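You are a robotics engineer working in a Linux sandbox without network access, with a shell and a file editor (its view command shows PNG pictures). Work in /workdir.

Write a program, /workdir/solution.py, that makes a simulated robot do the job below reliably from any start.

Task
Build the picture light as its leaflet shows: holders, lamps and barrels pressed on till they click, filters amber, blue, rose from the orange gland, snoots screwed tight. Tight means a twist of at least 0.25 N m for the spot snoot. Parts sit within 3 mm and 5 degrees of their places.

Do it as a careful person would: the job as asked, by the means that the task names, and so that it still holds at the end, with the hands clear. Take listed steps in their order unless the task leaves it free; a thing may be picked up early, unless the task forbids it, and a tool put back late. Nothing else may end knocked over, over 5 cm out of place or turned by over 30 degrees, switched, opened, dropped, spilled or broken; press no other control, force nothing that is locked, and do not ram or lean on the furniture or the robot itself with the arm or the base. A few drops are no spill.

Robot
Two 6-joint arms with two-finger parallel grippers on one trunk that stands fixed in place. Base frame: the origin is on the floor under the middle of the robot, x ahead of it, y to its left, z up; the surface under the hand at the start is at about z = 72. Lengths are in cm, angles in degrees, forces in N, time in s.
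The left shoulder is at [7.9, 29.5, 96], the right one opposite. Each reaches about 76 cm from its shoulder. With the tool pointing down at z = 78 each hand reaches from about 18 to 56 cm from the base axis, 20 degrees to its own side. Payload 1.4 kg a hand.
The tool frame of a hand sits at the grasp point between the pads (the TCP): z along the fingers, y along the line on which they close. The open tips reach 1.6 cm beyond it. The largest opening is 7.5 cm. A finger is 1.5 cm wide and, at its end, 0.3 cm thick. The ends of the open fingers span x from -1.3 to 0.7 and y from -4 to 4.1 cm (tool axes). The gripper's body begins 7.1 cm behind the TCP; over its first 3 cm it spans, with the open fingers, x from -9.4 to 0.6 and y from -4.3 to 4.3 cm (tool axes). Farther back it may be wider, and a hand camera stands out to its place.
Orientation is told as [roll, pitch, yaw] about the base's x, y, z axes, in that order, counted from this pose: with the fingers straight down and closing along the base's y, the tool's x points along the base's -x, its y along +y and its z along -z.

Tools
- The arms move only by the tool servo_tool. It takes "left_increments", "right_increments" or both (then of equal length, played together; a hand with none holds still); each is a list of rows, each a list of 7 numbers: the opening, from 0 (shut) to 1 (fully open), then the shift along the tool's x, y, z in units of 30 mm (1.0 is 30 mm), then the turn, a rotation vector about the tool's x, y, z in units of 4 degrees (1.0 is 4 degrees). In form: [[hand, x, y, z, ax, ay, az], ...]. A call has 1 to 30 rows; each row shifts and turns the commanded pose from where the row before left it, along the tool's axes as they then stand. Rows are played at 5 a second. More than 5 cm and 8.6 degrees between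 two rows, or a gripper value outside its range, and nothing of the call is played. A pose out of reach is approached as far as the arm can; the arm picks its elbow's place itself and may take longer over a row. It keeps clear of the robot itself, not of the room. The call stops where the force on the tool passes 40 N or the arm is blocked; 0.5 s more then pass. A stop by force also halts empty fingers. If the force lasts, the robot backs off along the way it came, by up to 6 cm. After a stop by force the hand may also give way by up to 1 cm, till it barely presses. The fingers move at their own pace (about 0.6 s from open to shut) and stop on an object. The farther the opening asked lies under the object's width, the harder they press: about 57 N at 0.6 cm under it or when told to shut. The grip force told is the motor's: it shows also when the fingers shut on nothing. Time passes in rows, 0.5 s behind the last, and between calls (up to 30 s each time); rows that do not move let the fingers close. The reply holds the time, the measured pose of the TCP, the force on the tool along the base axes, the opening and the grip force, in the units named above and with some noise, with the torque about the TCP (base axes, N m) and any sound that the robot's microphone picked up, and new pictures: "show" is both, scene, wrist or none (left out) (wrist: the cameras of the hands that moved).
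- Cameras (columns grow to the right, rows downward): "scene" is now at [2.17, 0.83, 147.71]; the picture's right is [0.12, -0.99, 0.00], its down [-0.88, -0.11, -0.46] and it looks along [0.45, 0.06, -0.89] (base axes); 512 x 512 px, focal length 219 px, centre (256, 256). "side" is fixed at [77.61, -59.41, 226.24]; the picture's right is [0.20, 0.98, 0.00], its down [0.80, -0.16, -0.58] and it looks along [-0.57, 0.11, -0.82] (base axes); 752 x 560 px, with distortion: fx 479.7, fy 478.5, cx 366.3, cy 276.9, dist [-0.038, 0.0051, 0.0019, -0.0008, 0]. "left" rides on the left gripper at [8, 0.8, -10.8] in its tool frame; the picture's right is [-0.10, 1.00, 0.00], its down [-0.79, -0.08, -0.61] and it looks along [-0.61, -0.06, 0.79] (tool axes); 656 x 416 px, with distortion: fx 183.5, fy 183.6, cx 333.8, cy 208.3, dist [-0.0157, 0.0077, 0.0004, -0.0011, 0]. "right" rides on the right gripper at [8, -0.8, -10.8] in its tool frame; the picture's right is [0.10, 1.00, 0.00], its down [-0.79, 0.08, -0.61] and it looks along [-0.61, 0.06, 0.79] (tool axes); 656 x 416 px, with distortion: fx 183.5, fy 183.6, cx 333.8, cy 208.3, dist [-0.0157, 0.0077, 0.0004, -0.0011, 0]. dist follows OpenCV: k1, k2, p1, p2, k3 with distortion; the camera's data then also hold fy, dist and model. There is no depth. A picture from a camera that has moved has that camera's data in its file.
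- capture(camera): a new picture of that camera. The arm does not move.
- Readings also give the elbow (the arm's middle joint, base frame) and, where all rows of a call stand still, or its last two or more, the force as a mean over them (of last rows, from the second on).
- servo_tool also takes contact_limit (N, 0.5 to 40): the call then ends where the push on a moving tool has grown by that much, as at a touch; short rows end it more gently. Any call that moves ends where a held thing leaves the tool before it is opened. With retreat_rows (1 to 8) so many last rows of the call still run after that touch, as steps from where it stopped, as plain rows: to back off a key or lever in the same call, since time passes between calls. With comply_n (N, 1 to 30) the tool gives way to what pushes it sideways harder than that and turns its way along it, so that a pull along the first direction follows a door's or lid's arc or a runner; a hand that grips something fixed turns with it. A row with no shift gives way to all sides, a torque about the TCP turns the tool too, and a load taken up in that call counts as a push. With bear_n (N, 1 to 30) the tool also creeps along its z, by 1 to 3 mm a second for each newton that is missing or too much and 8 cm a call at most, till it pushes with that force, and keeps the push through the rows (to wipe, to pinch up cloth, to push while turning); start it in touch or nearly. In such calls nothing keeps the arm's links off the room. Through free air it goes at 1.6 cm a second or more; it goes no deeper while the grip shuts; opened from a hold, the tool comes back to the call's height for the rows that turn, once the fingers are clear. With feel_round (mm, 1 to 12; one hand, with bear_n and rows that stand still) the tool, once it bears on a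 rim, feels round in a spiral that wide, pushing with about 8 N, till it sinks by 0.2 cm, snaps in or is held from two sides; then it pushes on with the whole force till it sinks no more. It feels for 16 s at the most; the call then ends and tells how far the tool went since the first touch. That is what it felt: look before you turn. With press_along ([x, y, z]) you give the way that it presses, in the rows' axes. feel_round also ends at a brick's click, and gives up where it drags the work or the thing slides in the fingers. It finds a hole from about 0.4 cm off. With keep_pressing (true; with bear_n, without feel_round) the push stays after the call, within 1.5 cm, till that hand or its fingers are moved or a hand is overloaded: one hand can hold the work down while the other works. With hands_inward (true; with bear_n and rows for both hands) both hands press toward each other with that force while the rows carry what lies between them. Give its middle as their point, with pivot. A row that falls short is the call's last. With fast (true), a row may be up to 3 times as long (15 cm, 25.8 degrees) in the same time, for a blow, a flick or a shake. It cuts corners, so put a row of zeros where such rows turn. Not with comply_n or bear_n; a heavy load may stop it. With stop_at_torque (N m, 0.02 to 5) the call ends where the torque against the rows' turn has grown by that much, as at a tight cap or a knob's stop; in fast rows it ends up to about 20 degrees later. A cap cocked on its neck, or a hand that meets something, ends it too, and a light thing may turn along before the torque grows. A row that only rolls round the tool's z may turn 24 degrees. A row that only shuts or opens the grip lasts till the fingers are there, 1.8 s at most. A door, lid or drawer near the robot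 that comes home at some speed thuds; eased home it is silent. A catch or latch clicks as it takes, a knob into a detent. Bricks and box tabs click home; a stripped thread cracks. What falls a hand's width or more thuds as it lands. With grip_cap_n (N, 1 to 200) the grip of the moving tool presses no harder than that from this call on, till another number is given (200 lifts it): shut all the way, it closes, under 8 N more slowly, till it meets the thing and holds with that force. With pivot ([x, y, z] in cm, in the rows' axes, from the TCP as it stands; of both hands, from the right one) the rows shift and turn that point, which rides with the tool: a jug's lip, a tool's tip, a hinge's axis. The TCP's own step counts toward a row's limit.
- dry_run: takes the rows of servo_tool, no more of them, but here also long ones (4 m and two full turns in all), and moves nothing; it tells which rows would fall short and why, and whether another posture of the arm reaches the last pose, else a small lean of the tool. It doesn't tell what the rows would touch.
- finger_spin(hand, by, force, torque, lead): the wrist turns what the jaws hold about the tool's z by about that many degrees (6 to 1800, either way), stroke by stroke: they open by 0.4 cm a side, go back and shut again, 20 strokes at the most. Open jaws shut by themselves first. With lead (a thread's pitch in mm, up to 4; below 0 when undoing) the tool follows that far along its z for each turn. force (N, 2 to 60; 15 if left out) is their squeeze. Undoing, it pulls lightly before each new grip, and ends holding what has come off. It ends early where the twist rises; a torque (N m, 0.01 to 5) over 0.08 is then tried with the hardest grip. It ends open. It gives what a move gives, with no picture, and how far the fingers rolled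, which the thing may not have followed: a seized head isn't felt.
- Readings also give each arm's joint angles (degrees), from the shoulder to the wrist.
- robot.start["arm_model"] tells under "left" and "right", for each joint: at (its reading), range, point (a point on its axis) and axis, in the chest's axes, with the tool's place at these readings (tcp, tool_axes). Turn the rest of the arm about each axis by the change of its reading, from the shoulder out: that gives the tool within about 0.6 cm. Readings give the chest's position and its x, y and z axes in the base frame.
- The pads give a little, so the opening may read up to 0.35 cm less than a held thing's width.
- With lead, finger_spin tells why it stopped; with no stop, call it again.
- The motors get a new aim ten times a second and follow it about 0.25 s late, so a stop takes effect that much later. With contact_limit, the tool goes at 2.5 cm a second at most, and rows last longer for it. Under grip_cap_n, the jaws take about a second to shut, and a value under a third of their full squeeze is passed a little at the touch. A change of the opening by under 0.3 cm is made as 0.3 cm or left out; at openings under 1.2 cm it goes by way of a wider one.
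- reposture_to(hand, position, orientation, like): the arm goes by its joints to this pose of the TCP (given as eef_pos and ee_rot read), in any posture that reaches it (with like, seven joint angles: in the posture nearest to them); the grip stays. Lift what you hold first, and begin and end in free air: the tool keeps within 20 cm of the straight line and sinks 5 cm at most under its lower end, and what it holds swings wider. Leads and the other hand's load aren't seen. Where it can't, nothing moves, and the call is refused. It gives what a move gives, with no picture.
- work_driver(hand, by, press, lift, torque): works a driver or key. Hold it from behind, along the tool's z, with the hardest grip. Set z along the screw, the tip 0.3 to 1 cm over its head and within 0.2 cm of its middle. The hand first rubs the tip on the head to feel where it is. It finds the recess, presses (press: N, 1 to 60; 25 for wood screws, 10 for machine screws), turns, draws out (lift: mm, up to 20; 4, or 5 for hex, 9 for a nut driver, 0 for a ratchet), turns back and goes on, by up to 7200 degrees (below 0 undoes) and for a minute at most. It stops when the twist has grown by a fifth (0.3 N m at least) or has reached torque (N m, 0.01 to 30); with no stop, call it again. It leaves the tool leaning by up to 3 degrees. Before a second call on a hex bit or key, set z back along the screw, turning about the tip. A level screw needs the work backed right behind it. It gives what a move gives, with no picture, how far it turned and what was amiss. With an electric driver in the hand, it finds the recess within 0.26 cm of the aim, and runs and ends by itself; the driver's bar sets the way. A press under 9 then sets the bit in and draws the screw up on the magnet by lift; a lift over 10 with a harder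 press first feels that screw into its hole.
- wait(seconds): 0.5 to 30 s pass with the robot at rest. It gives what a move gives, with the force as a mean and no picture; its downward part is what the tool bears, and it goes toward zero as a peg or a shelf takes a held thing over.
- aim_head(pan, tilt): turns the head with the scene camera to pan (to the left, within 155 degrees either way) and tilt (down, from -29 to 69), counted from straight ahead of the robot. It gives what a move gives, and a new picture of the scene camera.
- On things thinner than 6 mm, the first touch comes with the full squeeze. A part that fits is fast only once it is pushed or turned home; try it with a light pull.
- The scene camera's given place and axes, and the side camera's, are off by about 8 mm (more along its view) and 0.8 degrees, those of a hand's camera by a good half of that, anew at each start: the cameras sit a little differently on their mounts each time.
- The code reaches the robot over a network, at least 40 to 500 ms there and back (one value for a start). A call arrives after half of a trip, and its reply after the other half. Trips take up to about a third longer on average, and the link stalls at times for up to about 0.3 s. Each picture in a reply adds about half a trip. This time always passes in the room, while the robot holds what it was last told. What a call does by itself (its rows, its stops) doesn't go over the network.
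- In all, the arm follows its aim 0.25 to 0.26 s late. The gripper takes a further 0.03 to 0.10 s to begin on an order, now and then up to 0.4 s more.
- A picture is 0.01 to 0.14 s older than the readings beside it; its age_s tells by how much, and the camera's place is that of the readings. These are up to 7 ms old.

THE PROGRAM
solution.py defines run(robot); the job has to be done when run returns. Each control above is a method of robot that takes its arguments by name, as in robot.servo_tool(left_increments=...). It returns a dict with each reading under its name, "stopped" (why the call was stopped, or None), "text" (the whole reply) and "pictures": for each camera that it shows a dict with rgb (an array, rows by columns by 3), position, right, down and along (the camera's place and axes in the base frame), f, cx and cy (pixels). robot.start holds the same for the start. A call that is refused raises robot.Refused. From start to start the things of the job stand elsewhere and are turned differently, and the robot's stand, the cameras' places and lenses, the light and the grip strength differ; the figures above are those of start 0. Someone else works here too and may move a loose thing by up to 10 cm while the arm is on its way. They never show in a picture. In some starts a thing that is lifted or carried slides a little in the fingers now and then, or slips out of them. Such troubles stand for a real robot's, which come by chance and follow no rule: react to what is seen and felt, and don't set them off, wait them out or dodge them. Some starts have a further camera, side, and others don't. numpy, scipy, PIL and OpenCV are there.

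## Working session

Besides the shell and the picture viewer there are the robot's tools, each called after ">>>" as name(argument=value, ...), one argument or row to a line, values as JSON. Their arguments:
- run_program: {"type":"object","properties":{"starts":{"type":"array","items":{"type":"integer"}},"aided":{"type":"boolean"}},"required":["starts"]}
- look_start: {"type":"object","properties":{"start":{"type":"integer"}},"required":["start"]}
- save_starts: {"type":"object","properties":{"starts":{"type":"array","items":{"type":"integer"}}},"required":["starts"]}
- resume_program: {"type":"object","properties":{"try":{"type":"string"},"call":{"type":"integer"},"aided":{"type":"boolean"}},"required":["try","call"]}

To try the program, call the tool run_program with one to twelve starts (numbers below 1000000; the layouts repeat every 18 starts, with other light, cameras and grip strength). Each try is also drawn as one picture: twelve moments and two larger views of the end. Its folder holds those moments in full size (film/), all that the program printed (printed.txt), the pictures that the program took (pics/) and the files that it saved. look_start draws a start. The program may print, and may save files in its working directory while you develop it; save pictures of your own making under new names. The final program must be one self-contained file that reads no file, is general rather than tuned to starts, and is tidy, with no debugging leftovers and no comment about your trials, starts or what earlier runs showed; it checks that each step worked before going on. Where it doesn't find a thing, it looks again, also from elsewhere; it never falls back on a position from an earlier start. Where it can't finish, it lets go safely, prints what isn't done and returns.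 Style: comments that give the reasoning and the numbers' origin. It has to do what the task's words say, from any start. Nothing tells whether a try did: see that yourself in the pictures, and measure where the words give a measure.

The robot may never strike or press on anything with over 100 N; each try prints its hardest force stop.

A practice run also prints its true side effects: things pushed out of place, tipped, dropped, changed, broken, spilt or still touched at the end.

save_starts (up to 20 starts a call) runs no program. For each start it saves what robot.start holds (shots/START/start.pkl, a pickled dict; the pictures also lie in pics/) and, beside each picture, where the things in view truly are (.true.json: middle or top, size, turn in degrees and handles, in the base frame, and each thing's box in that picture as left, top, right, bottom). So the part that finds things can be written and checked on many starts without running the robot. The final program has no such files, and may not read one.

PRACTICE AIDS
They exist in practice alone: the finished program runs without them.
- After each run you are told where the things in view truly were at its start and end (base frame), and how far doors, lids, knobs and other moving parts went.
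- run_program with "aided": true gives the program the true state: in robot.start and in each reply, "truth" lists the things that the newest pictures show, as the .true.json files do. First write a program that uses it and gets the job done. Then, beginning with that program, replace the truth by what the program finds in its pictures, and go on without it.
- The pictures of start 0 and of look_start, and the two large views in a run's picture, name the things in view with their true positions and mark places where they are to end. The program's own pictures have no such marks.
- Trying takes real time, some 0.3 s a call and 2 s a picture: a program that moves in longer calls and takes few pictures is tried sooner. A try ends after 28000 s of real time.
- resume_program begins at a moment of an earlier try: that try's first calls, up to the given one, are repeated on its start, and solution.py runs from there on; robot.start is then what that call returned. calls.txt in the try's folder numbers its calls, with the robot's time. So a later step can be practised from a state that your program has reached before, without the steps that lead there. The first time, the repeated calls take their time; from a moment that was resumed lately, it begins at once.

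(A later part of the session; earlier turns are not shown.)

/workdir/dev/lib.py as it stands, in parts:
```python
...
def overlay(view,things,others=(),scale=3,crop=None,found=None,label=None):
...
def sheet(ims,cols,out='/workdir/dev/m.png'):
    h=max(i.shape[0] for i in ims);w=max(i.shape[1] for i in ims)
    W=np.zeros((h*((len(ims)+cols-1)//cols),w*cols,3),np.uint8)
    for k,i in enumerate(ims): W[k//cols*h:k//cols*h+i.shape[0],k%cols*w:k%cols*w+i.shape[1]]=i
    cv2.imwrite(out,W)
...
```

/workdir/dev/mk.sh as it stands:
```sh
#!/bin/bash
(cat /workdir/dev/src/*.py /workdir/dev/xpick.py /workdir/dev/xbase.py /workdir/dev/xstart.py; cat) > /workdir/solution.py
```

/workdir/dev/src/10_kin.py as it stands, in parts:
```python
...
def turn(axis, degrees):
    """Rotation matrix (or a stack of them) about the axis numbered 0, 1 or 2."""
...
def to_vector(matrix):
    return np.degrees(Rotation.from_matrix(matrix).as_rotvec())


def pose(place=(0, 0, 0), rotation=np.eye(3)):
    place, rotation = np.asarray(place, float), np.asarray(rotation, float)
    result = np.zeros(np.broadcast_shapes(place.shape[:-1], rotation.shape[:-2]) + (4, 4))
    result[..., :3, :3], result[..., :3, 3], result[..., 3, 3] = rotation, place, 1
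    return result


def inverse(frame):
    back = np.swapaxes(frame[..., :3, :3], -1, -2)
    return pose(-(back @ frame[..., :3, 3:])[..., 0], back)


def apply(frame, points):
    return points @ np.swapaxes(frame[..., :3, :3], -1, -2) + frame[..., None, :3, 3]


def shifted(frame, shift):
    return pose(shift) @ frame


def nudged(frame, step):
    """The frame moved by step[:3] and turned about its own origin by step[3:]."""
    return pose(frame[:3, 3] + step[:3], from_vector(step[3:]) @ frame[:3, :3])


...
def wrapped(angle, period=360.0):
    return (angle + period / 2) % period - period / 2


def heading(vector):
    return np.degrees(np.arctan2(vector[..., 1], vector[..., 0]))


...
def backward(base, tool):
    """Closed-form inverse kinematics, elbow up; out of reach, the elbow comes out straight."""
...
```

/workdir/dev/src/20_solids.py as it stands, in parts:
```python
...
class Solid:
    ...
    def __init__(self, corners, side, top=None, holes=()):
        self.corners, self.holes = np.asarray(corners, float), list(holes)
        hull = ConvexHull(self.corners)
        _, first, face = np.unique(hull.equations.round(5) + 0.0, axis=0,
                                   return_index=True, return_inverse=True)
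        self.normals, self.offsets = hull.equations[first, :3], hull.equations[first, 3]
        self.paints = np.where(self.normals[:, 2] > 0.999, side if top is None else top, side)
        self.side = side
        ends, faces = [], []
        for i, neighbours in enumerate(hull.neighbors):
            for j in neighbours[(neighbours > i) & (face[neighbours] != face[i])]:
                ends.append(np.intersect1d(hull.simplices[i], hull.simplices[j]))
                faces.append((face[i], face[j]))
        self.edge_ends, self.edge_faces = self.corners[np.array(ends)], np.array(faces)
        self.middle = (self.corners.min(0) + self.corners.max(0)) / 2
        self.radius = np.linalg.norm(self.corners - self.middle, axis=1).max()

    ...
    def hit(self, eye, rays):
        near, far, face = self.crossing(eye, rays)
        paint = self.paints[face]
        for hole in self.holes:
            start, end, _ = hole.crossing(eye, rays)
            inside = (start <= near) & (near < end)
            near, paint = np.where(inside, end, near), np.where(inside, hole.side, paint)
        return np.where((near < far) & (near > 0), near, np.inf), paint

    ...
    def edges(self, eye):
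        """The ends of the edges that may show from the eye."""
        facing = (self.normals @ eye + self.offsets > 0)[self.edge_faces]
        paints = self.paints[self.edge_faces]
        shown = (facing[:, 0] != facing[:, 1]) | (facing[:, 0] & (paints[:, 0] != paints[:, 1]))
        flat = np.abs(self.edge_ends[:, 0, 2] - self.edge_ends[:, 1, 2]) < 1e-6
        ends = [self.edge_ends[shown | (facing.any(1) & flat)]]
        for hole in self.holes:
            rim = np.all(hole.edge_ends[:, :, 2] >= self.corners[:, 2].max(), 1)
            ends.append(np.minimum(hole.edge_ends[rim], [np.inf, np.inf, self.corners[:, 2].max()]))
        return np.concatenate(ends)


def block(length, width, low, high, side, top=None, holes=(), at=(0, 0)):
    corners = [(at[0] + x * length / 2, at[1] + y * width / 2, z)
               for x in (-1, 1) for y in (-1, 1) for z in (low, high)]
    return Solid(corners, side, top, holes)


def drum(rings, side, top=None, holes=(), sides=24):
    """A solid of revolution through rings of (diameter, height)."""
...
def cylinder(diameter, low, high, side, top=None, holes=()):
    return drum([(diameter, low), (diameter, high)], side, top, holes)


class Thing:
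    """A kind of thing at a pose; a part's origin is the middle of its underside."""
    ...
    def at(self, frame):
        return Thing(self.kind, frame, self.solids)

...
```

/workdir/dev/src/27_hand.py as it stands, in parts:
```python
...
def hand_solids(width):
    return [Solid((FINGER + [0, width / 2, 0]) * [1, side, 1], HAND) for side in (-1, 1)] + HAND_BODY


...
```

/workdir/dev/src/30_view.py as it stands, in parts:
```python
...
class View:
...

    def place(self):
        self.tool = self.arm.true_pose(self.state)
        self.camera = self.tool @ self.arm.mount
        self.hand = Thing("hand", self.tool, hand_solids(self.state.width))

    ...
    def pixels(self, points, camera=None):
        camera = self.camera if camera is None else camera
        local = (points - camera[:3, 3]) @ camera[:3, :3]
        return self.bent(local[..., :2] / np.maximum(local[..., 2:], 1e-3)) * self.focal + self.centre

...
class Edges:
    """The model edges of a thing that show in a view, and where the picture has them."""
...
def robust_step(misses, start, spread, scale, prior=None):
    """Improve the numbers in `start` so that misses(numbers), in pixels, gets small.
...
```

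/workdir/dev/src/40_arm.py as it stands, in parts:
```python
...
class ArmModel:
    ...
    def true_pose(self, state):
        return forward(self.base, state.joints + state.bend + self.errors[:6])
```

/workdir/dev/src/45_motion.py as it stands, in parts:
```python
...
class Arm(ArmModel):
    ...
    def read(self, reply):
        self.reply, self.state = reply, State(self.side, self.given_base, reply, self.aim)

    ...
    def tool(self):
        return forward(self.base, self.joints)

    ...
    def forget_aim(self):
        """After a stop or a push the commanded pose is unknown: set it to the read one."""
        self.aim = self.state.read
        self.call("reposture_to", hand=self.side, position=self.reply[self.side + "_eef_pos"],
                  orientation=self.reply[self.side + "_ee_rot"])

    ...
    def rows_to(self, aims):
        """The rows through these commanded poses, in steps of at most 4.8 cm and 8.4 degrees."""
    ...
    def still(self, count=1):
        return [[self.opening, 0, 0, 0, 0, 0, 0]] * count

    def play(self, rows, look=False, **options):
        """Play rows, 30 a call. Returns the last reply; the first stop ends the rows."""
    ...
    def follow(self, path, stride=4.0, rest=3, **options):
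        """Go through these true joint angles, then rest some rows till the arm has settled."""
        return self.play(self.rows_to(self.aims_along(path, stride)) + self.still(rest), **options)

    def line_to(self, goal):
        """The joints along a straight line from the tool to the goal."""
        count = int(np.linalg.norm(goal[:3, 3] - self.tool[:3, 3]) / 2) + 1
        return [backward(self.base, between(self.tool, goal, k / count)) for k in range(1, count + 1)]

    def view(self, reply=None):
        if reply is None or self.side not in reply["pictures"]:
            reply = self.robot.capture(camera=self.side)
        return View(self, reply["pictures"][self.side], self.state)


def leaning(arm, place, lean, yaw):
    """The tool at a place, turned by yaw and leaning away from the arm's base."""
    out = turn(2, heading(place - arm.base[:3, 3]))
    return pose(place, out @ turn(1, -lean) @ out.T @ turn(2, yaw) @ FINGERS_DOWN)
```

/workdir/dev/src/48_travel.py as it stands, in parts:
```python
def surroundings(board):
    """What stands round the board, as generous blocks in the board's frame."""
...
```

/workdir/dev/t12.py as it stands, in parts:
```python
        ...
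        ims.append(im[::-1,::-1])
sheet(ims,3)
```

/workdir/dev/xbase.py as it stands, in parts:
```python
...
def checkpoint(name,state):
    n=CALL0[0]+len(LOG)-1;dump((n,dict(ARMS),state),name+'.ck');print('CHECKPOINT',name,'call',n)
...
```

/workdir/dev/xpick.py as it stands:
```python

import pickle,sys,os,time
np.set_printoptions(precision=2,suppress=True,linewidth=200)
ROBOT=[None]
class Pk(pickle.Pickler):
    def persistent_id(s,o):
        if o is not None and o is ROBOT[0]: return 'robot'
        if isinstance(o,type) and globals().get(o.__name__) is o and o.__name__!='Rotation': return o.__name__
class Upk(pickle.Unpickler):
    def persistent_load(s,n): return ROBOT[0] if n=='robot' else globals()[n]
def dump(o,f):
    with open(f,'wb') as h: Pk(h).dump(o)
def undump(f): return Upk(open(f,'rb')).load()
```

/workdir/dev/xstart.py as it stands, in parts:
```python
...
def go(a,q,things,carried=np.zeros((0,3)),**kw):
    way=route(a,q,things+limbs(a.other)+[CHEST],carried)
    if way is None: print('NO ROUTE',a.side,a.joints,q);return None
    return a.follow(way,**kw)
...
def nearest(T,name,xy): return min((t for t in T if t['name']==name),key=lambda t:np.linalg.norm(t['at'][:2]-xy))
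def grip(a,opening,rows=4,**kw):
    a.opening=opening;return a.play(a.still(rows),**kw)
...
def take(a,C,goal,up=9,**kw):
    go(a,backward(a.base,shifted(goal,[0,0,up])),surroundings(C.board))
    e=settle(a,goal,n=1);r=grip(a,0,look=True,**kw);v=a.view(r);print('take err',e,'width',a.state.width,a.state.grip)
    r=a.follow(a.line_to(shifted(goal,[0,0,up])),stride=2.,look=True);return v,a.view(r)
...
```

View /workdir/dev/m.png

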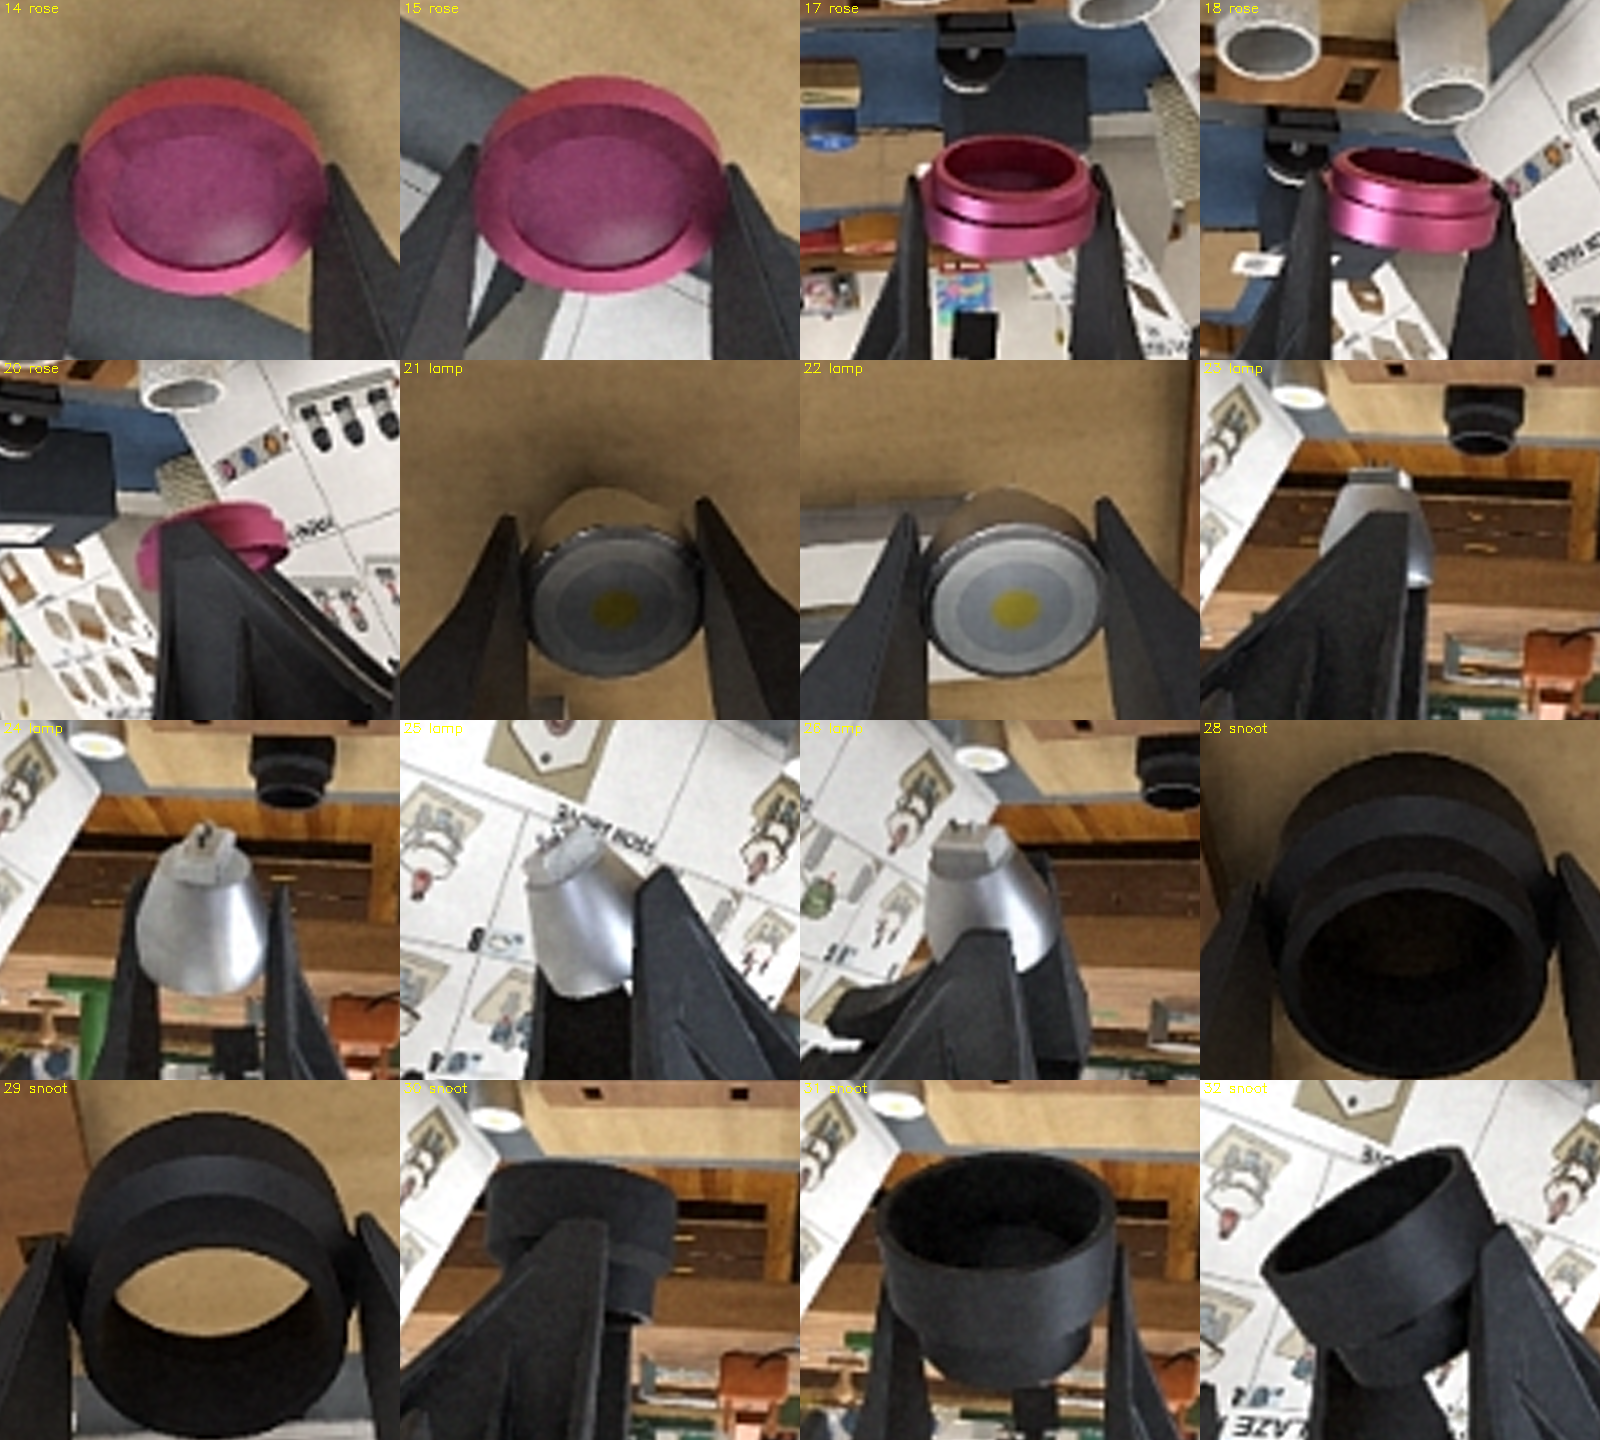

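```bash
cd /workdir; python3 - <<'E'
def sub(f,a,b):
    s=open(f).read();assert a in s,(f,a);open(f,'w').write(s.replace(a,b,1))
sub('dev/src/20_solids.py','''        for hole in self.holes:
            rim = np.all(hole.edge_ends[:, :, 2] >= self.corners[:, 2].max(), 1)
            ends.append(np.minimum(hole.edge_ends[rim], [np.inf, np.inf, self.corners[:, 2].max()]))
        return np.concatenate(ends)''','''        return np.concatenate([self.edge_ends[shown | (facing.any(1) & flat)], *self.rims])''')
sub('dev/src/20_solids.py','''        ends = [self.edge_ends[shown | (facing.any(1) & flat)]]
''','')
sub('dev/src/20_solids.py','''        self.middle =''','''        low, high = self.corners.min(0), self.corners.max(0)
        self.rims = [np.clip(hole.edge_ends[np.all(beyond, 1)], low, high) for hole in self.holes
                     for beyond in (hole.edge_ends[:, :, 2] > high[2], hole.edge_ends[:, :, 2] < low[2])]
        self.middle =''')
sub('dev/src/20_solids.py','(self.corners.min(0) + self.corners.max(0)) / 2','(low + high) / 2')
E
cat > dev/shapes_fit.py <<'E'
exec(open('/workdir/dev/lib.py').read())
def holder(pl=3.9,pw=1.5,ph=1.0,bl=5.2,bw=2.8,bh=2.3,nd=1.3,d=5.0,d0=3.9,d1=4.8,sd=4.1,hl=1.76,hw=1.13):
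    return [block(pl,pw,0,ph,BLACK),block(bl,bw,ph,bh,BLACK),cylinder(nd,bh,d0,METAL),cylinder(d,d0,d1,BLACK),cylinder(sd,d1,5.95,WHITE,holes=[block(hl,hw,5.2,7,HOLE)])]
def barrel(d=5.0,i=4.2,h=5.0): return [cylinder(d,0,h,WHITE,holes=[cylinder(i,-1,6,HOLE)])]
def rose(s=4.1,sh=.6,d=4.7,h=1.4,i=3.4): return [cylinder(s,0,sh,ROSE,holes=[cylinder(i,-1,.5,HOLE)]),cylinder(d,sh,h,ROSE)]
def lamp(pl=1.6,pw=1.,ph=.7,d0=2.1,d1=3.1,z1=2.2,d=3.5,z2=3.3,h=3.5,f=3.2):
    return [block(pl,pw,0,ph,WHITE),drum([(d0,ph),(d1,z1),(d,z2),(d,h-.01)],METAL),cylinder(f,h-.3,h,WHITE),cylinder(.9,h-.3,h+.01,LED)]
def snoot(d=5.7,z0=2.0,z1=2.4,u=4.6,h=3.6,i=5.1,j=4.0):
    return [drum([(d,0),(d,z0),(u,z1)],BLACK,holes=[cylinder(j,-1,5,BLACK),cylinder(i,-1,z0-.2,BLACK)]),cylinder(u,z1,h,BLACK,holes=[cylinder(j,-1,5,BLACK)])]
import inspect
out=undump('runs/012_start0/views.pk');ims=[]
Z0=dict(holder=78.4-.26,barrel=77.3-.21,rose=74.9,lamp=76.8-.21,snoot=76.4-.29)
for name in sys.argv[1:]:
    fn=globals()[name];dims={k:p.default for k,p in inspect.signature(fn).parameters.items()};keys=list(dims);d0=np.array(list(dims.values()))
    W=[o for o in out if o[0]==name];VV=[o[1] for o in W];TT=[VV[0].tool,VV[1].tool]+[o[2] for o in W[2:]];hands=[Thing('hand',t,hand_solids(W[0][3])) for t in TT]
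    g0=inverse(TT[0])@pose([*TT[0][:2,3],73.2],turn(2,heading(TT[0][:3,1])+dict(lamp=97,holder=0).get(name,0)))
    x=np.r_[d0,np.zeros(6+6*5)];nd=len(d0);x0=x.copy();sp=np.r_[np.full(nd,.25),.4,.4,.3,3,3,10,np.tile([.25]*3+[.4]*3,5)]
    def frames(x): return [(TT[k] if k<2 else nudged(TT[k],x[nd+6*(k-1):nd+6*k]))@nudged(g0,x[nd:nd+6]) for k in range(7)]
    for reach in (5,5,4,3,3,2,2,1.5,1.5):
        sh=fn(*x[:nd]);F=frames(x);E=[Edges(v,Thing(name,f,sh),[h],reach,2) if k else None for k,(v,f,h) in enumerate(zip(VV,F,hands))][1:]
        # how each edge point moves with the dims: nearest point on the changed shape's edges
        D=[]
        shs=[fn(*(x[:nd]+.02*e)) for e in np.eye(nd)]
        for e,f in zip(E,F[1:]):
            eye=(e.view.eye-f[:3,3])@f[:3,:3];dd=[]
            for s2 in shs:
                ends=np.concatenate([np.concatenate([s.edge_ends,*s.rims]) for s in s2]);a=ends[:,0];b=ends[:,1]-a
                t=np.clip(((e.points[:,None]-a)*b).sum(-1)/(b*b).sum(-1).clip(1e-9),0,1);c=a+t[...,None]*b-e.points[:,None];dd.append(c[np.arange(len(c)),(c*c).sum(-1).argmin(1)]/.02)
            D.append(np.array(dd))
        xc=x.copy()
        def miss(y):
            return np.concatenate([((e.view.pixels(apply(f,e.points+np.tensordot((y-xc)[:nd],d,1)))-e.targets)*e.normals).sum(1) for e,d,f in zip(E,D,frames(y)[1:])])
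        x,cov=robust_step(miss,x,sp*np.r_[np.full(nd,1 if reach<4 else .05),np.ones(36)],max(reach/2.5,.7),x0)
    print(name,np.median(abs(miss(x))).round(2),' '.join(f'{k}={a:.2f}±{np.sqrt(c):.2f}' for k,a,c in zip(keys,x,np.diag(cov))),x[nd:nd+6])
    sh=fn(*x[:nd])
    for k,(v,f,h) in list(enumerate(zip(VV,frames(x),hands)))[1:]:
        if k==4: continue
        c=v.pixels(apply(f,np.array([[0,0,2.5 if name in('holder','barrel') else 1.5]])))[0];ims.append(overlay(v,[Thing(name,f,sh)]+([h] if k in(2,3) else []),[h],scale=4,crop=(c[0]-42,c[1]-45,c[0]+42,c[1]+45),label=name))
sheet(ims,5)
E
python3 dev/shapes_fit.py holder barrel rose lamp snoot
```

```text
holder 0.2 pl=4.05±0.05 pw=1.49±0.04 ph=1.20±0.02 bl=5.15±0.03 bw=2.47±0.04 bh=2.51±0.02 nd=1.42±0.05 d=4.97±0.04 d0=4.03±0.03 d1=4.99±0.03 sd=4.05±0.03 hl=1.70±0.04 hw=0.89±0.05 [-0.35 -0.11  0.27  0.18 -0.21  0.1 ]
barrel 0.21 d=5.03±0.03 i=4.25±0.03 h=4.90±0.03 [-0.19 -0.07  0.19 -0.27  0.97  0.12]
rose 0.1 s=3.93±0.06 sh=0.58±0.04 d=4.67±0.04 h=1.43±0.03 i=3.38±0.04 [-0.09 -0.07  0.1  -0.74  0.15 -0.34]
lamp 0.13 pl=1.55±0.05 pw=0.98±0.06 ph=0.57±0.03 d0=2.20±0.05 d1=3.43±0.07 z1=2.06±0.09 d=3.43±0.12 z2=3.17±0.08 h=3.50±0.25 f=3.24±0.22 [-0.62 -0.05 -0.14  3.15  0.41 -3.11]
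snoot 0.08 d=5.75±0.03 z0=1.96±0.06 z1=2.41±0.16 u=4.72±0.05 h=3.61±0.04 i=5.21±0.07 j=4.09±0.06 [-0.6   0.06  0.18  0.18  0.17  1.7 ]
```

View /workdir/dev/m.png

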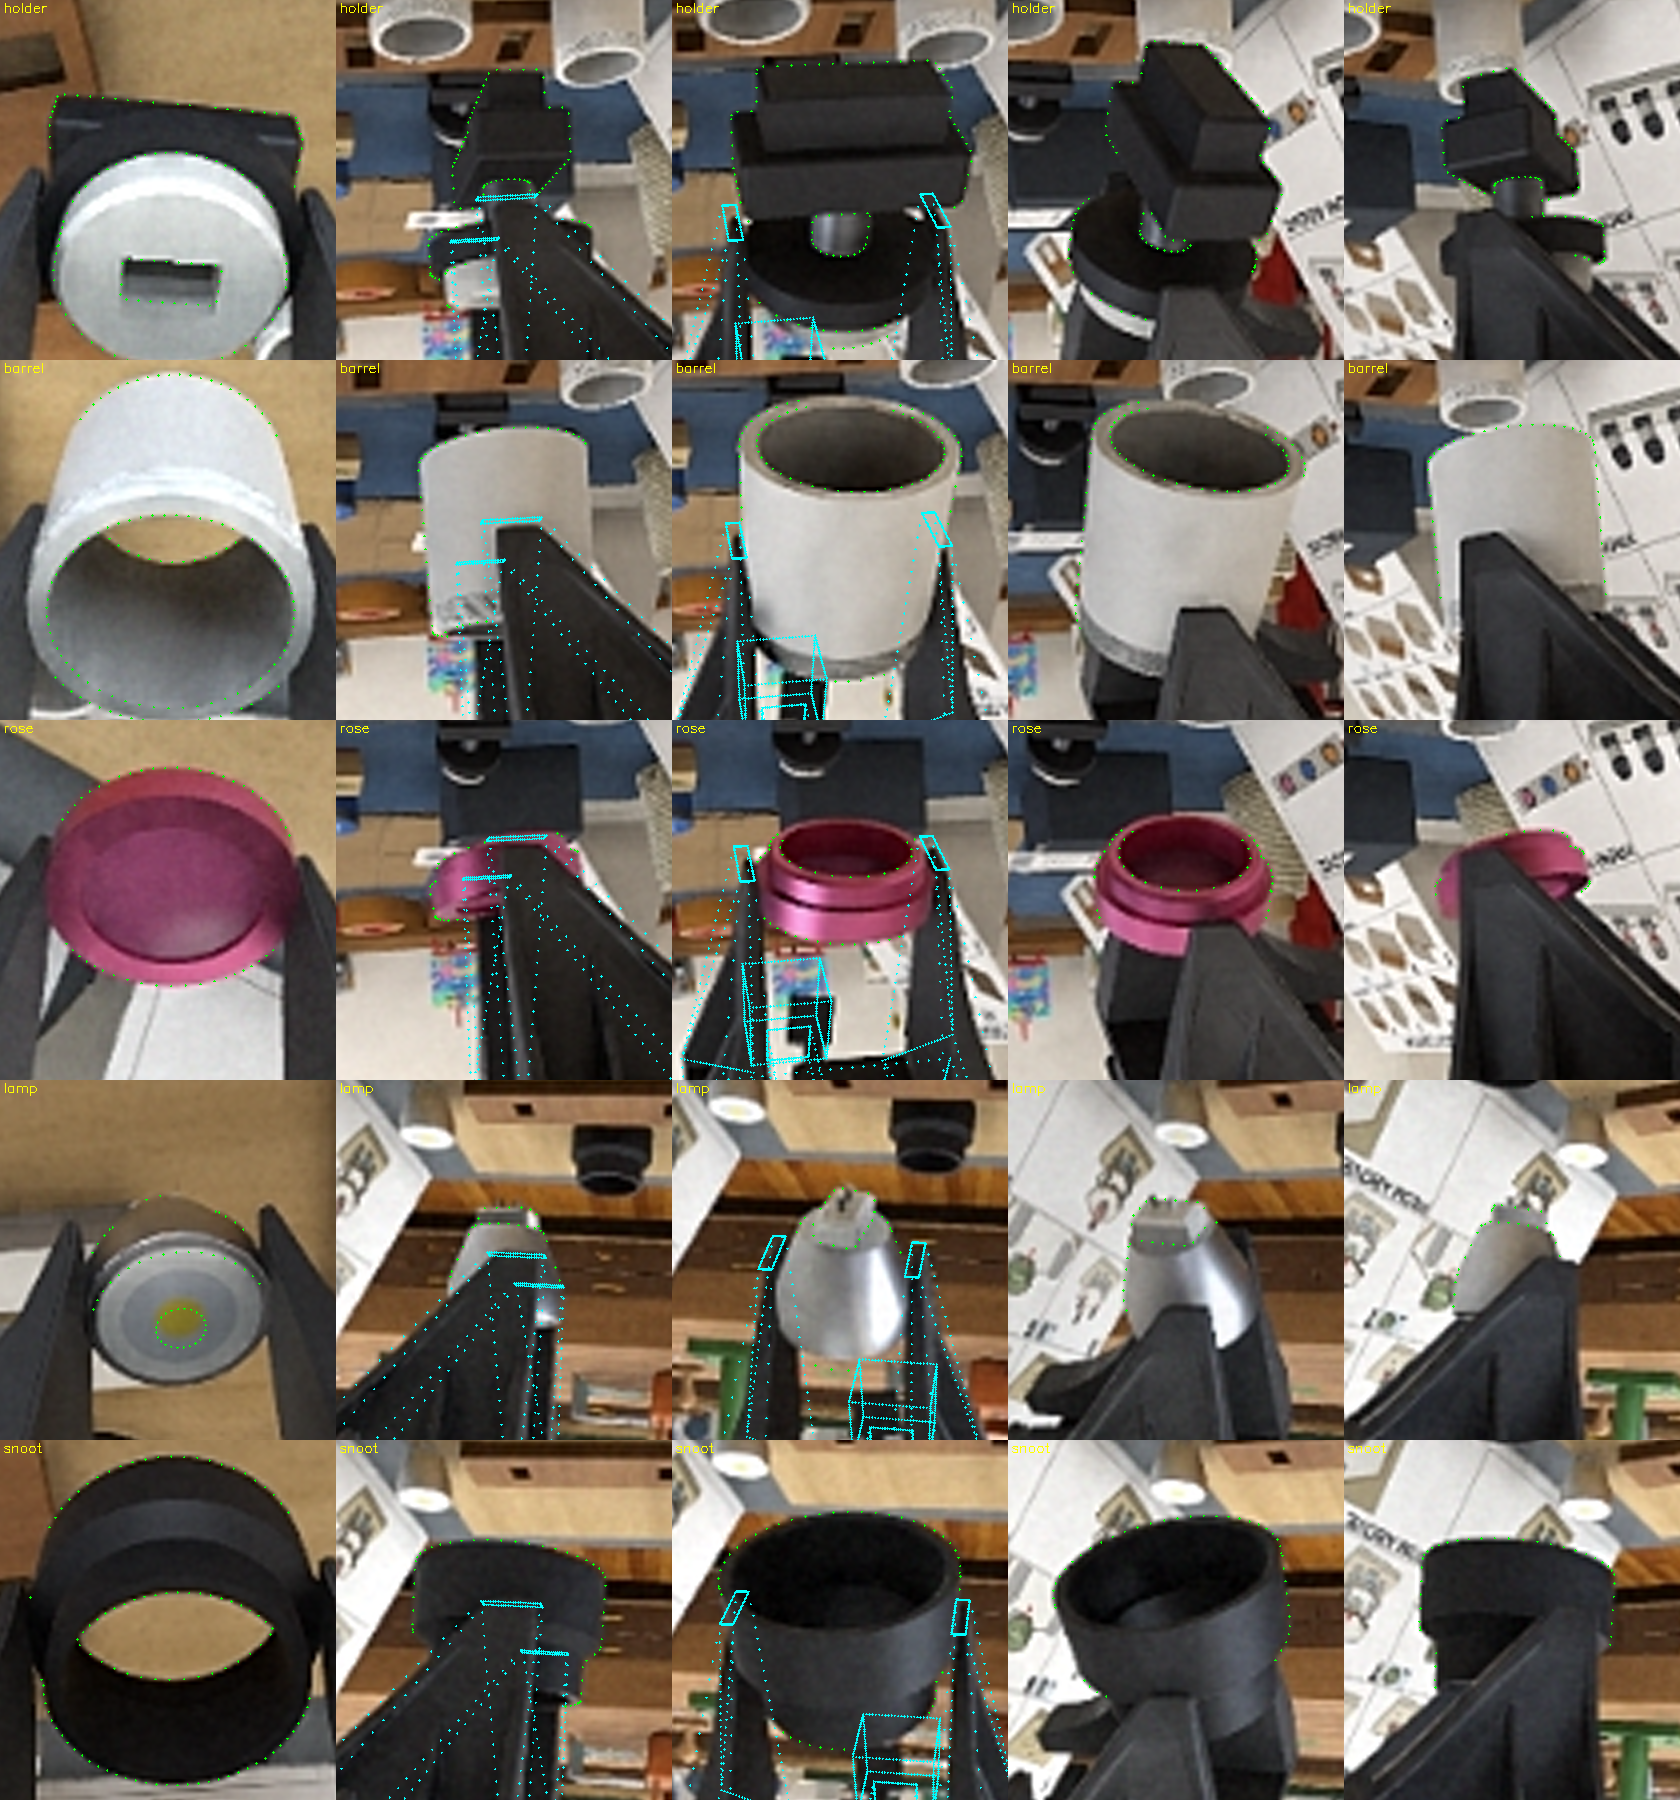

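```bash
cd /workdir; python3 - <<'E'
s=open('dev/shapes_fit.py').read()
a=s.index('def lamp');b=s.index('def snoot')
s=s[:a]+'''def lamp(pl=1.55,pw=1.,p0=.45,ph=1.05,d0=2.2,d1=3.0,d=3.5,z2=3.2,f=3.15,led=.95):
    return [block(pl,pw,p0,ph,WHITE),drum([(d0,ph),(d1,2.2),(d,z2),(d,3.49)],METAL),cylinder(f,3.2,3.5,WHITE),cylinder(led,3.2,3.51,LED)]
'''+s[b:]
s=s.replace("if k==4: continue","if k==4 and len(sys.argv)>2: continue").replace('scale=4,crop=(c[0]-42,c[1]-45,c[0]+42,c[1]+45)','scale=7,crop=(c[0]-32,c[1]-25,c[0]+32,c[1]+38)').replace('sheet(ims,5)','sheet(ims,3)').replace("+([h] if k in(2,3) else []),[h]",",[]")
open('dev/shapes_fit.py','w').write(s)
E
python3 dev/shapes_fit.py lamp
```

```text
lamp 0.14 pl=1.58±0.05 pw=1.01±0.05 p0=0.39±0.05 ph=0.93±0.06 d0=2.20±0.05 d1=3.27±0.05 d=3.40±0.07 z2=3.28±0.14 f=3.02±0.04 led=0.84±0.03 [-0.52 -0.09  0.06  3.7   0.66 -0.71]
```

View /workdir/dev/m.png

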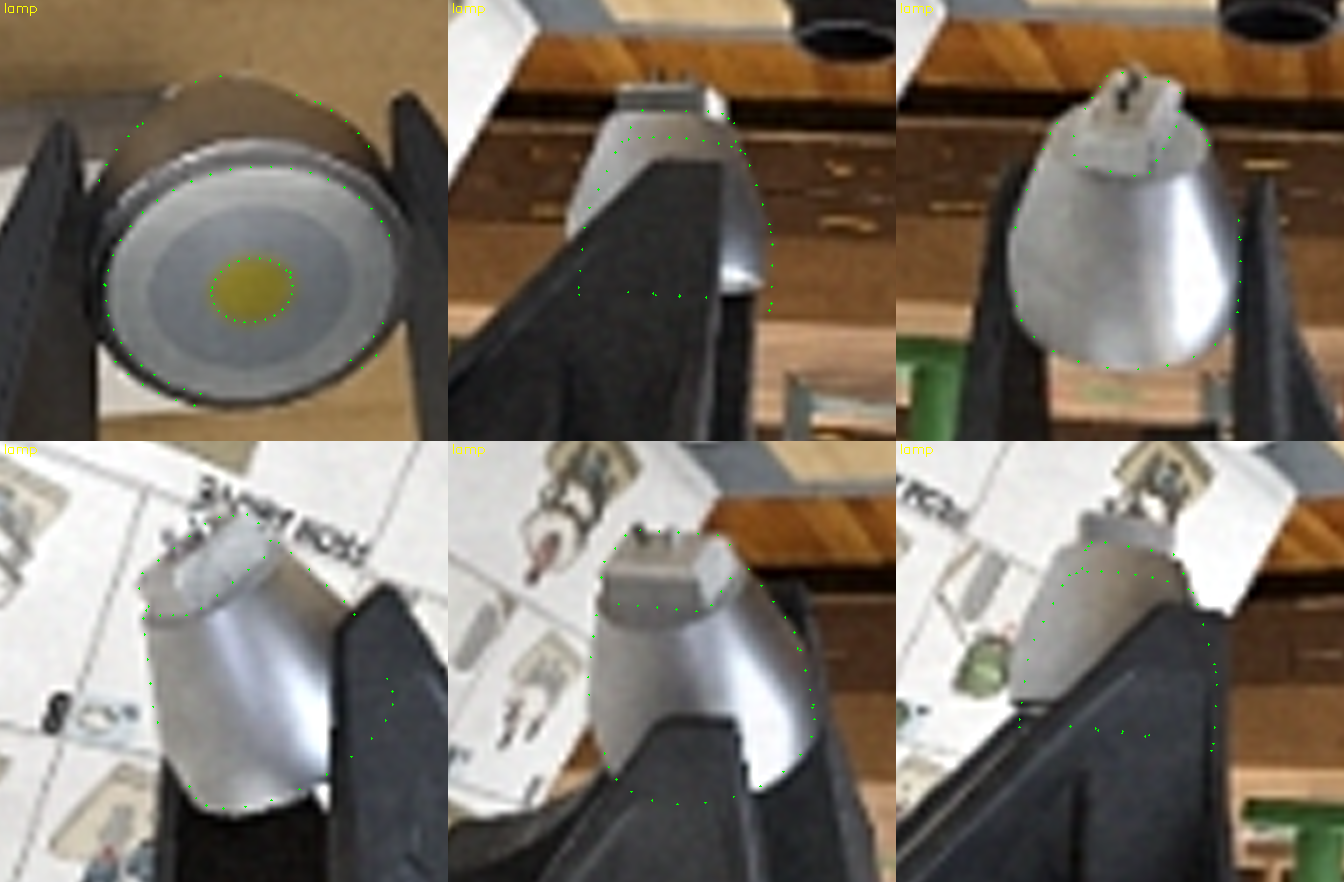

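```bash
cd /workdir; cat > dev/src/25_shapes.py <<'E'


# All sizes were measured by fitting these models to close pictures of the parts.
TABLE_TOP, BOARD_TOP, BAR_HEIGHT, PITCH = 72.0, 73.2, 2.6, 11.0


def rack(x, width, slot_length, slot_width):
    slots = [block(slot_length, slot_width, 0.05, 2, HOLE, at=(x, y - 0.38)) for y in (-9.42, 0, 9.42)]
    return block(width, 25.8, 0, 1.12, RACK, holes=slots, at=(x, -0.38))


def filter_shape(colour):
    return [cylinder(4.0, 0, 0.6, colour), cylinder(4.7, 0.6, 1.4, colour)]


SHAPES = {
    "board": [block(79.7, 31.75, -1.2, 0, WOOD), rack(34.5, 6.0, 4.15, 1.78), rack(-25.97, 3.92, 1.76, 1.13)],
    "bar": [block(33, 6.8, 0, BAR_HEIGHT, GREY, WHITE,
                  [block(4.08, 1.69, 1.4, 3, HOLE, at=(x, 0)) for x in (-PITCH, 0, PITCH)])],
    "holder": [block(4.0, 1.5, 0, 1.2, BLACK), block(5.2, 2.5, 1.2, 2.5, BLACK), cylinder(1.4, 2.5, 4, METAL),
               cylinder(5, 4, 5, BLACK), cylinder(4.05, 5, 5.95, WHITE, holes=[block(1.72, 1.0, 5, 7, HOLE)])],
    "lamp": [block(1.58, 1.0, 0.4, 1.0, WHITE), drum([(2.2, 1), (3.15, 2.2), (3.45, 3.2), (3.45, 3.49)], METAL),
             cylinder(3.05, 3.2, 3.5, WHITE), cylinder(0.85, 3.2, 3.51, LED)],
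    "barrel": [cylinder(5, 0, 4.95, WHITE, holes=[cylinder(4.25, -1, 6, HOLE)])],
    "amber": filter_shape(AMBER), "blue": filter_shape(BLUE), "rose": filter_shape(ROSE),
    "snoot": [drum([(5.73, 0), (5.73, 2), (4.7, 2.4)], BLACK,
                   holes=[cylinder(4.1, -1, 5, BLACK), cylinder(5.2, -1, 1.8, BLACK)]),
              cylinder(4.7, 2.4, 3.6, BLACK, holes=[cylinder(4.1, -1, 5, BLACK)])]}
E
cat > dev/src/32_fit.py <<'E'


def fit_thing(views, thing, others, spread, reaches):
    """Move the thing, within the spread (cm and degrees, own axes), onto its edges in the views.

    Returns the share of its edges that fit, and the covariance of its pose.
    """
    centre = pose((thing.corners.min(0) + thing.corners.max(0)) / 2)
    first, step = thing.frame @ centre, np.zeros(6)

    def frame(numbers):
        return first @ nudged(pose(), numbers) @ inverse(centre)

    for reach in reaches:
        edges = [Edges(view, thing, others, reach, 2) for view in views]

        def misses(numbers):
            return np.concatenate([own.misses(frame(numbers)) for own in edges])

        step, covariance = robust_step(misses, step, np.array(spread), max(reach / 2.5, 0.7), np.zeros(6))
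        thing.frame = frame(step)
    return np.sum(np.abs(misses(step)) < 1) / max(sum(own.shown for own in edges), 1), covariance


def fit_camera(view, things, others, reaches=(4, 3, 2, 1.5), spread=(0.2, 0.2, 0.2, 0.25, 0.25, 0.25)):
    """Correct the view's camera by the edges of things that are known. Returns their shares that fit."""
    first, step = view.camera, np.zeros(6)
    for reach in reaches:
        edges = [Edges(view, thing, [o for o in [*things, *others] if o is not thing], reach, 4) for thing in things]

        def by_thing(numbers):
            return [own.misses(thing.frame, nudged(first, numbers)) for own, thing in zip(edges, things)]

        step, _ = robust_step(lambda numbers: np.concatenate(by_thing(numbers)), step, np.array(spread),
                              max(reach / 2.5, 0.7), np.zeros(6))
        view.place(nudged(first, step))
    return np.array([np.sum(np.abs(misses) < 1) / max(own.shown, 1) for misses, own in zip(by_thing(step), edges)])
E
python3 - <<'E'
def sub(f,a,b):
    s=open(f).read();assert a in s,(f,a);open(f,'w').write(s.replace(a,b,1))
sub('dev/src/30_view.py','''    def place(self):
        self.tool = self.arm.true_pose(self.state)
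        self.camera = self.tool @ self.arm.mount
''','''    def place(self, camera=None):
        self.camera = self.arm.true_pose(self.state) @ self.arm.mount if camera is None else camera
        self.tool = self.camera @ inverse(self.arm.mount)
''')
E
cat >> dev/xstart.py <<'E'
SEAT=dict(holder=1.4,lamp=5.95+1.4-.95,barrel=6.4,amber=10.8,blue=10.8,rose=10.8,snoot=10.2)
ENTRY=dict(holder=1.2,lamp=.95,barrel=.95,amber=.6,blue=.6,rose=.6,snoot=2.0)
def seat(C,kind,k): return C.bar.frame@pose([k*PITCH,0,SEAT[kind]])
def rel(goal,frame):
    d=inverse(goal)@frame;return np.r_[d[:3,3],to_vector(d[:3,:3])]
def sight(a,C,built,held,reply=None,loose=(),bar=None):
    """in-hand pose and true tool from one picture"""
    v=a.view(reply);held.frame=v.tool@held.grip
    q,cov=fit_thing([v],held,[C.bar,C.board,*built],[.3,.3,.3,2,2,2 if held.kind in('holder','lamp') else .01],(4,3,2,1.5));held.grip=inverse(v.tool)@held.frame
    s=fit_camera(v,[C.bar,*built,C.board],[held,*loose]);held.frame=v.tool@held.grip
    a.bias=v.tool@inverse(a.tool);v.held=held.at(held.frame);v.built=[C.bar,*built];SEEN.append(v)
    return v,q,s
SEEN=[]
def say(a,txt,held=None,goal=None):
    s=a.state;print(txt,'t',a.reply['time_s'],'stopped',a.reply['stopped'],'F',s.force,'T',s.torque,'w',s.width,'rel',rel(goal,a.bias@a.tool@held.grip) if held else a.tool[:3,3])
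def hover(a,C,built,held,goal,n=3,tol=.06):
    for k in range(n):
        r=a.follow(a.line_to(inverse(a.bias)@goal@inverse(held.grip)),stride=1.5,look=True);v,q,s=sight(a,C,built,held,r);e=rel(goal,held.frame);print('  hover',e,'fit',round(q,2),s)
        if np.hypot(*e[:2])<tol: break
def down(a): return (a.state.read[:3,:3].T@(a.state.read[:3,:3]@(a.bias@a.tool)[:3,:3].T@-Z)).tolist()
def fetch(a,C,built,kind,frame,tool,goal,up=2.,**kw):
    take(a,C,tool,**kw);held=Thing(kind,frame);held.grip=inverse(tool)@frame
    g=shifted(goal,[0,0,ENTRY[kind]+up+3])@inverse(held.grip)
    r=go(a,backward(a.base,g),surroundings(C.board)+[C.bar,*built],look=True)
    for k in range(2): v,q,s=sight(a,C,built,held,r)
    print('grip',rel(inverse(tool)@frame,held.grip),q,s)
    return held
E
dev/mk.sh <<'E'
RESUME='012_start0/cal'
def main(robot,L,R,S):
    C,T=S;built=[];a=R
    t=nearest(T,'holder',(22,-23));yaw=wrapped(t['yaw']+90,180);frame=pose([*t['at'][:2],BOARD_TOP],turn(2,yaw-90))
    goal=seat(C,'holder',1);held=fetch(a,C,built,'holder',frame,leaning(a,np.r_[t['at'][:2]+[.3,0],78.6],0,yaw),goal)
    hover(a,C,built,held,shifted(goal,[0,0,2.2]),2);hover(a,C,built,held,shifted(goal,[0,0,1.6]),4)
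    checkpoint('hover',(C,T,held));say(a,'before',held,goal)
    for F in (4,8,12,16,20,25,30):
        r=a.play(a.still(6),bear_n=F,look=F==30);say(a,f'bear {F}',held,goal)
    print(r['text'])
    sight(a,C,built,held,r);print(rel(goal,held.frame));a.forget_aim();say(a,'forgot',held,goal)
    held.frame=goal;built.append(held);checkpoint('in',(C,T,held))
    for d in ([0,0,.5],[0,0,1.],[0,0,-1.],[1,0,0],[1,0,0],[-2,0,0]):
        a.play(a.rows_to([shifted(a.aim,d)])+a.still(4));say(a,f'move {d}',held,goal)
    grip(a,1);a.follow(a.line_to(shifted(a.tool,[0,0,6])))
    dump(SEEN,'seen.pk')
E
```

```text
(no output)
```

>>> resume_program(
  try="012_start0",
  call=28,
  aided=true,
)

```text
start 0: the program ran to its end; ended at 92 s after 5 calls; force stops 0; side effects: light holder0 is still touched; picture: runs/013_start0/film.png
truly, at the start (base frame, cm): ceiling bar middle [34.9, 5.8, 74.5], turned -89.0 degrees; amber filter middle [19.8, 2.1, 73.9], turned -14.0 degrees; blue filter middle [21.2, -6.7, 73.9], turned 89.0 degrees; rose filter middle [45.9, 1.7, 73.9], turned -91.0 degrees; lamp holder middle [22.2, -23.4, 76.2], turned -104.0 degrees; spot lamp middle [47.1, 29.6, 75.0], turned 62.0 degrees; spot barrel middle [18.5, -14.5, 75.7], turned 82.0 degrees; spot snoot middle [19.5, 43.2, 75.0], turned 11.0 degrees; lamp holder middle [45.6, -9.6, 76.2], turned -64.0 degrees; spot lamp middle [25.7, 22.6, 75.0], turned 7.0 degrees; spot barrel middle [35.8, -20.1, 75.7], turned 172.0 degrees; spot snoot middle [46.1, 18.2, 75.0], turned 43.0 degrees; lamp holder middle [40.8, -38.0, 73.9], turned 178.0 degrees; spot lamp middle [21.7, 16.5, 75.0], turned 169.0 degrees; spot barrel middle [46.1, -23.7, 75.7], turned -113.0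 degrees; spot snoot middle [36.0, 36.7, 75.0], turned 105.0 degrees
truly, at the end (base frame, cm): ceiling bar middle [34.9, 5.8, 74.5], turned -89.0 degrees; amber filter middle [19.8, 2.1, 73.9], turned -14.0 degrees; blue filter middle [21.2, -6.7, 73.9], turned 89.0 degrees; rose filter middle [45.9, 1.7, 73.9], turned -91.0 degrees; lamp holder middle [35.3, -5.9, 83.8], turned -89.0 degrees; spot lamp middle [47.1, 29.6, 75.0], turned 62.0 degrees; spot barrel middle [18.5, -14.5, 75.7], turned 82.0 degrees; spot snoot middle [19.5, 43.2, 75.0], turned 11.0 degrees; lamp holder middle [45.6, -9.6, 76.2], turned -64.0 degrees; spot lamp middle [25.7, 22.6, 75.0], turned 7.0 degrees; spot barrel middle [35.8, -20.1, 75.7], turned 172.0 degrees; spot snoot middle [46.1, 18.2, 75.0], turned 43.0 degrees; lamp holder middle [40.8, -38.0, 73.9], turned 178.0 degrees; spot lamp middle [21.7, 16.5, 75.0], turned 169.0 degrees; spot barrel middle [46.1, -23.7, 75.7], turned -113.0 degrees; spot snoot middle [36.0, 36.7, 75.0], turned 105.0 degrees
```

```bash
cd /workdir; cat runs/013_start0/out.txt | cut -c1-200 | tail -30
```

```text
take err [-0.42 -0.13 -0.25] width 4.9 56.6
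Traceback (most recent call last):
  File "solution.py", line 925, in run
    try: main(robot,L,R,state)
         ~~~~^^^^^^^^^^^^^^^^^
  File "solution.py", line 1017, in main
    goal=seat(C,'holder',1);held=fetch(a,C,built,'holder',frame,leaning(a,np.r_[t['at'][:2]+[.3,0],78.6],0,yaw),goal)
                                 ~~~~~^^^^^^^^^^^^^^^^^^^^^^^^^^^^^^^^^^^^^^^^^^^^^^^^^^^^^^^^^^^^^^^^^^^^^^^^^^^^^^^
  File "solution.py", line 1010, in fetch
    for k in range(2): v,q,s=sight(a,C,built,held,r)
                             ~~~~~^^^^^^^^^^^^^^^^^^
  File "solution.py", line 995, in sight
    s=fit_camera(v,[C.bar,*built,C.board],[held,*loose]);held.frame=v.tool@held.grip
  File "solution.py", line 507, in fit_camera
    edges = [Edges(view, thing, [o for o in [*things, *others] if o is not thing], reach, 4) for thing in things]
             ~~~~~^^^^^^^^^^^^^^^^^^^^^^^^^^^^^^^^^^^^^^^^^^^^^^^^^^^^^^^^^^^^^^^^^^^^^^^^^^
  File "solution.py", line 403, in __init__
    self.points, self.normals, self.change = self.expected(view, thing, others, spacing)
                                             ~~~~~~~~~~~~~^^^^^^^^^^^^^^^^^^^^^^^^^^^^^^
  File "solution.py", line 412, in expected
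    ends = np.concatenate([solid.edges(own_eye) for solid in thing.solids])
                           ~~~~~~~~~~~^^^^^^^^^
  File "solution.py", line 199, in edges
    return np.concatenate([self.edge_ends[shown | (facing.any(1) & flat)], *self.rims])
                                                                            ^^^^^^^^^
AttributeError: 'Solid' object has no attribute 'rims'
```

```bash
cd /workdir; python3 - <<'E'
s=open('dev/xpick.py').read()
s=s.replace("        if isinstance(o,type)","        if type(o) is list:\n            for k,v in SHAPES.items():\n                if o is v: return 'S:'+k\n        if isinstance(o,type)").replace("if n=='robot' else","if n=='robot' else SHAPES[n[2:]] if n[:2]=='S:' else")
open('dev/xpick.py','w').write(s)
s=open('solution.py').read();s=s[s.index("RESUME='012"):].replace("C,T=S;","C,T=S;C.bar=Thing('bar',C.bar.frame);C.board=Thing('board',C.board.frame);");open('/tmp/main.py','w').write(s)
E
dev/mk.sh < /tmp/main.py
```

```text
(no output)
```

>>> resume_program(
  try="012_start0",
  call=28,
)

```text
start 0: the program ran to its end; ended at 130 s after 27 calls; force stops 0; side effects: none; picture: runs/014_start0/film.png
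truly, at the start (base frame, cm): ceiling bar middle [34.9, 5.8, 74.5], turned -89.0 degrees; amber filter middle [19.8, 2.1, 73.9], turned -14.0 degrees; blue filter middle [21.2, -6.7, 73.9], turned 89.0 degrees; rose filter middle [45.9, 1.7, 73.9], turned -91.0 degrees; lamp holder middle [22.2, -23.4, 76.2], turned -104.0 degrees; spot lamp middle [47.1, 29.6, 75.0], turned 62.0 degrees; spot barrel middle [18.5, -14.5, 75.7], turned 82.0 degrees; spot snoot middle [19.5, 43.2, 75.0], turned 11.0 degrees; lamp holder middle [45.6, -9.6, 76.2], turned -64.0 degrees; spot lamp middle [25.7, 22.6, 75.0], turned 7.0 degrees; spot barrel middle [35.8, -20.1, 75.7], turned 172.0 degrees; spot snoot middle [46.1, 18.2, 75.0], turned 43.0 degrees; lamp holder middle [40.8, -38.0, 73.9], turned 178.0 degrees; spot lamp middle [21.7, 16.5, 75.0], turned 169.0 degrees; spot barrel middle [46.1, -23.7, 75.7], turned -113.0 degrees; spot snoot middle [36.0, 36.7, 75.0], turned 105.0 degrees
truly, at the end (base frame, cm): ceiling bar middle [34.9, 5.8, 74.5], turned -89.0 degrees; amber filter middle [19.8, 2.1, 73.9], turned -14.0 degrees; blue filter middle [21.2, -6.7, 73.9], turned 89.0 degrees; rose filter middle [45.9, 1.7, 73.9], turned -91.0 degrees; lamp holder middle [36.3, -6.1, 78.8], turned -89.0 degrees; spot lamp middle [47.1, 29.6, 75.0], turned 62.0 degrees; spot barrel middle [18.5, -14.5, 75.7], turned 82.0 degrees; spot snoot middle [19.5, 43.2, 75.0], turned 11.0 degrees; lamp holder middle [45.6, -9.6, 76.2], turned -64.0 degrees; spot lamp middle [25.7, 22.6, 75.0], turned 7.0 degrees; spot barrel middle [35.8, -20.1, 75.7], turned 172.0 degrees; spot snoot middle [46.1, 18.2, 75.0], turned 43.0 degrees; lamp holder middle [40.8, -38.0, 73.9], turned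 178.0 degrees; spot lamp middle [21.7, 16.5, 75.0], turned 169.0 degrees; spot barrel middle [46.1, -23.7, 75.7], turned -113.0 degrees; spot snoot middle [36.0, 36.7, 75.0], turned 105.0 degrees
```

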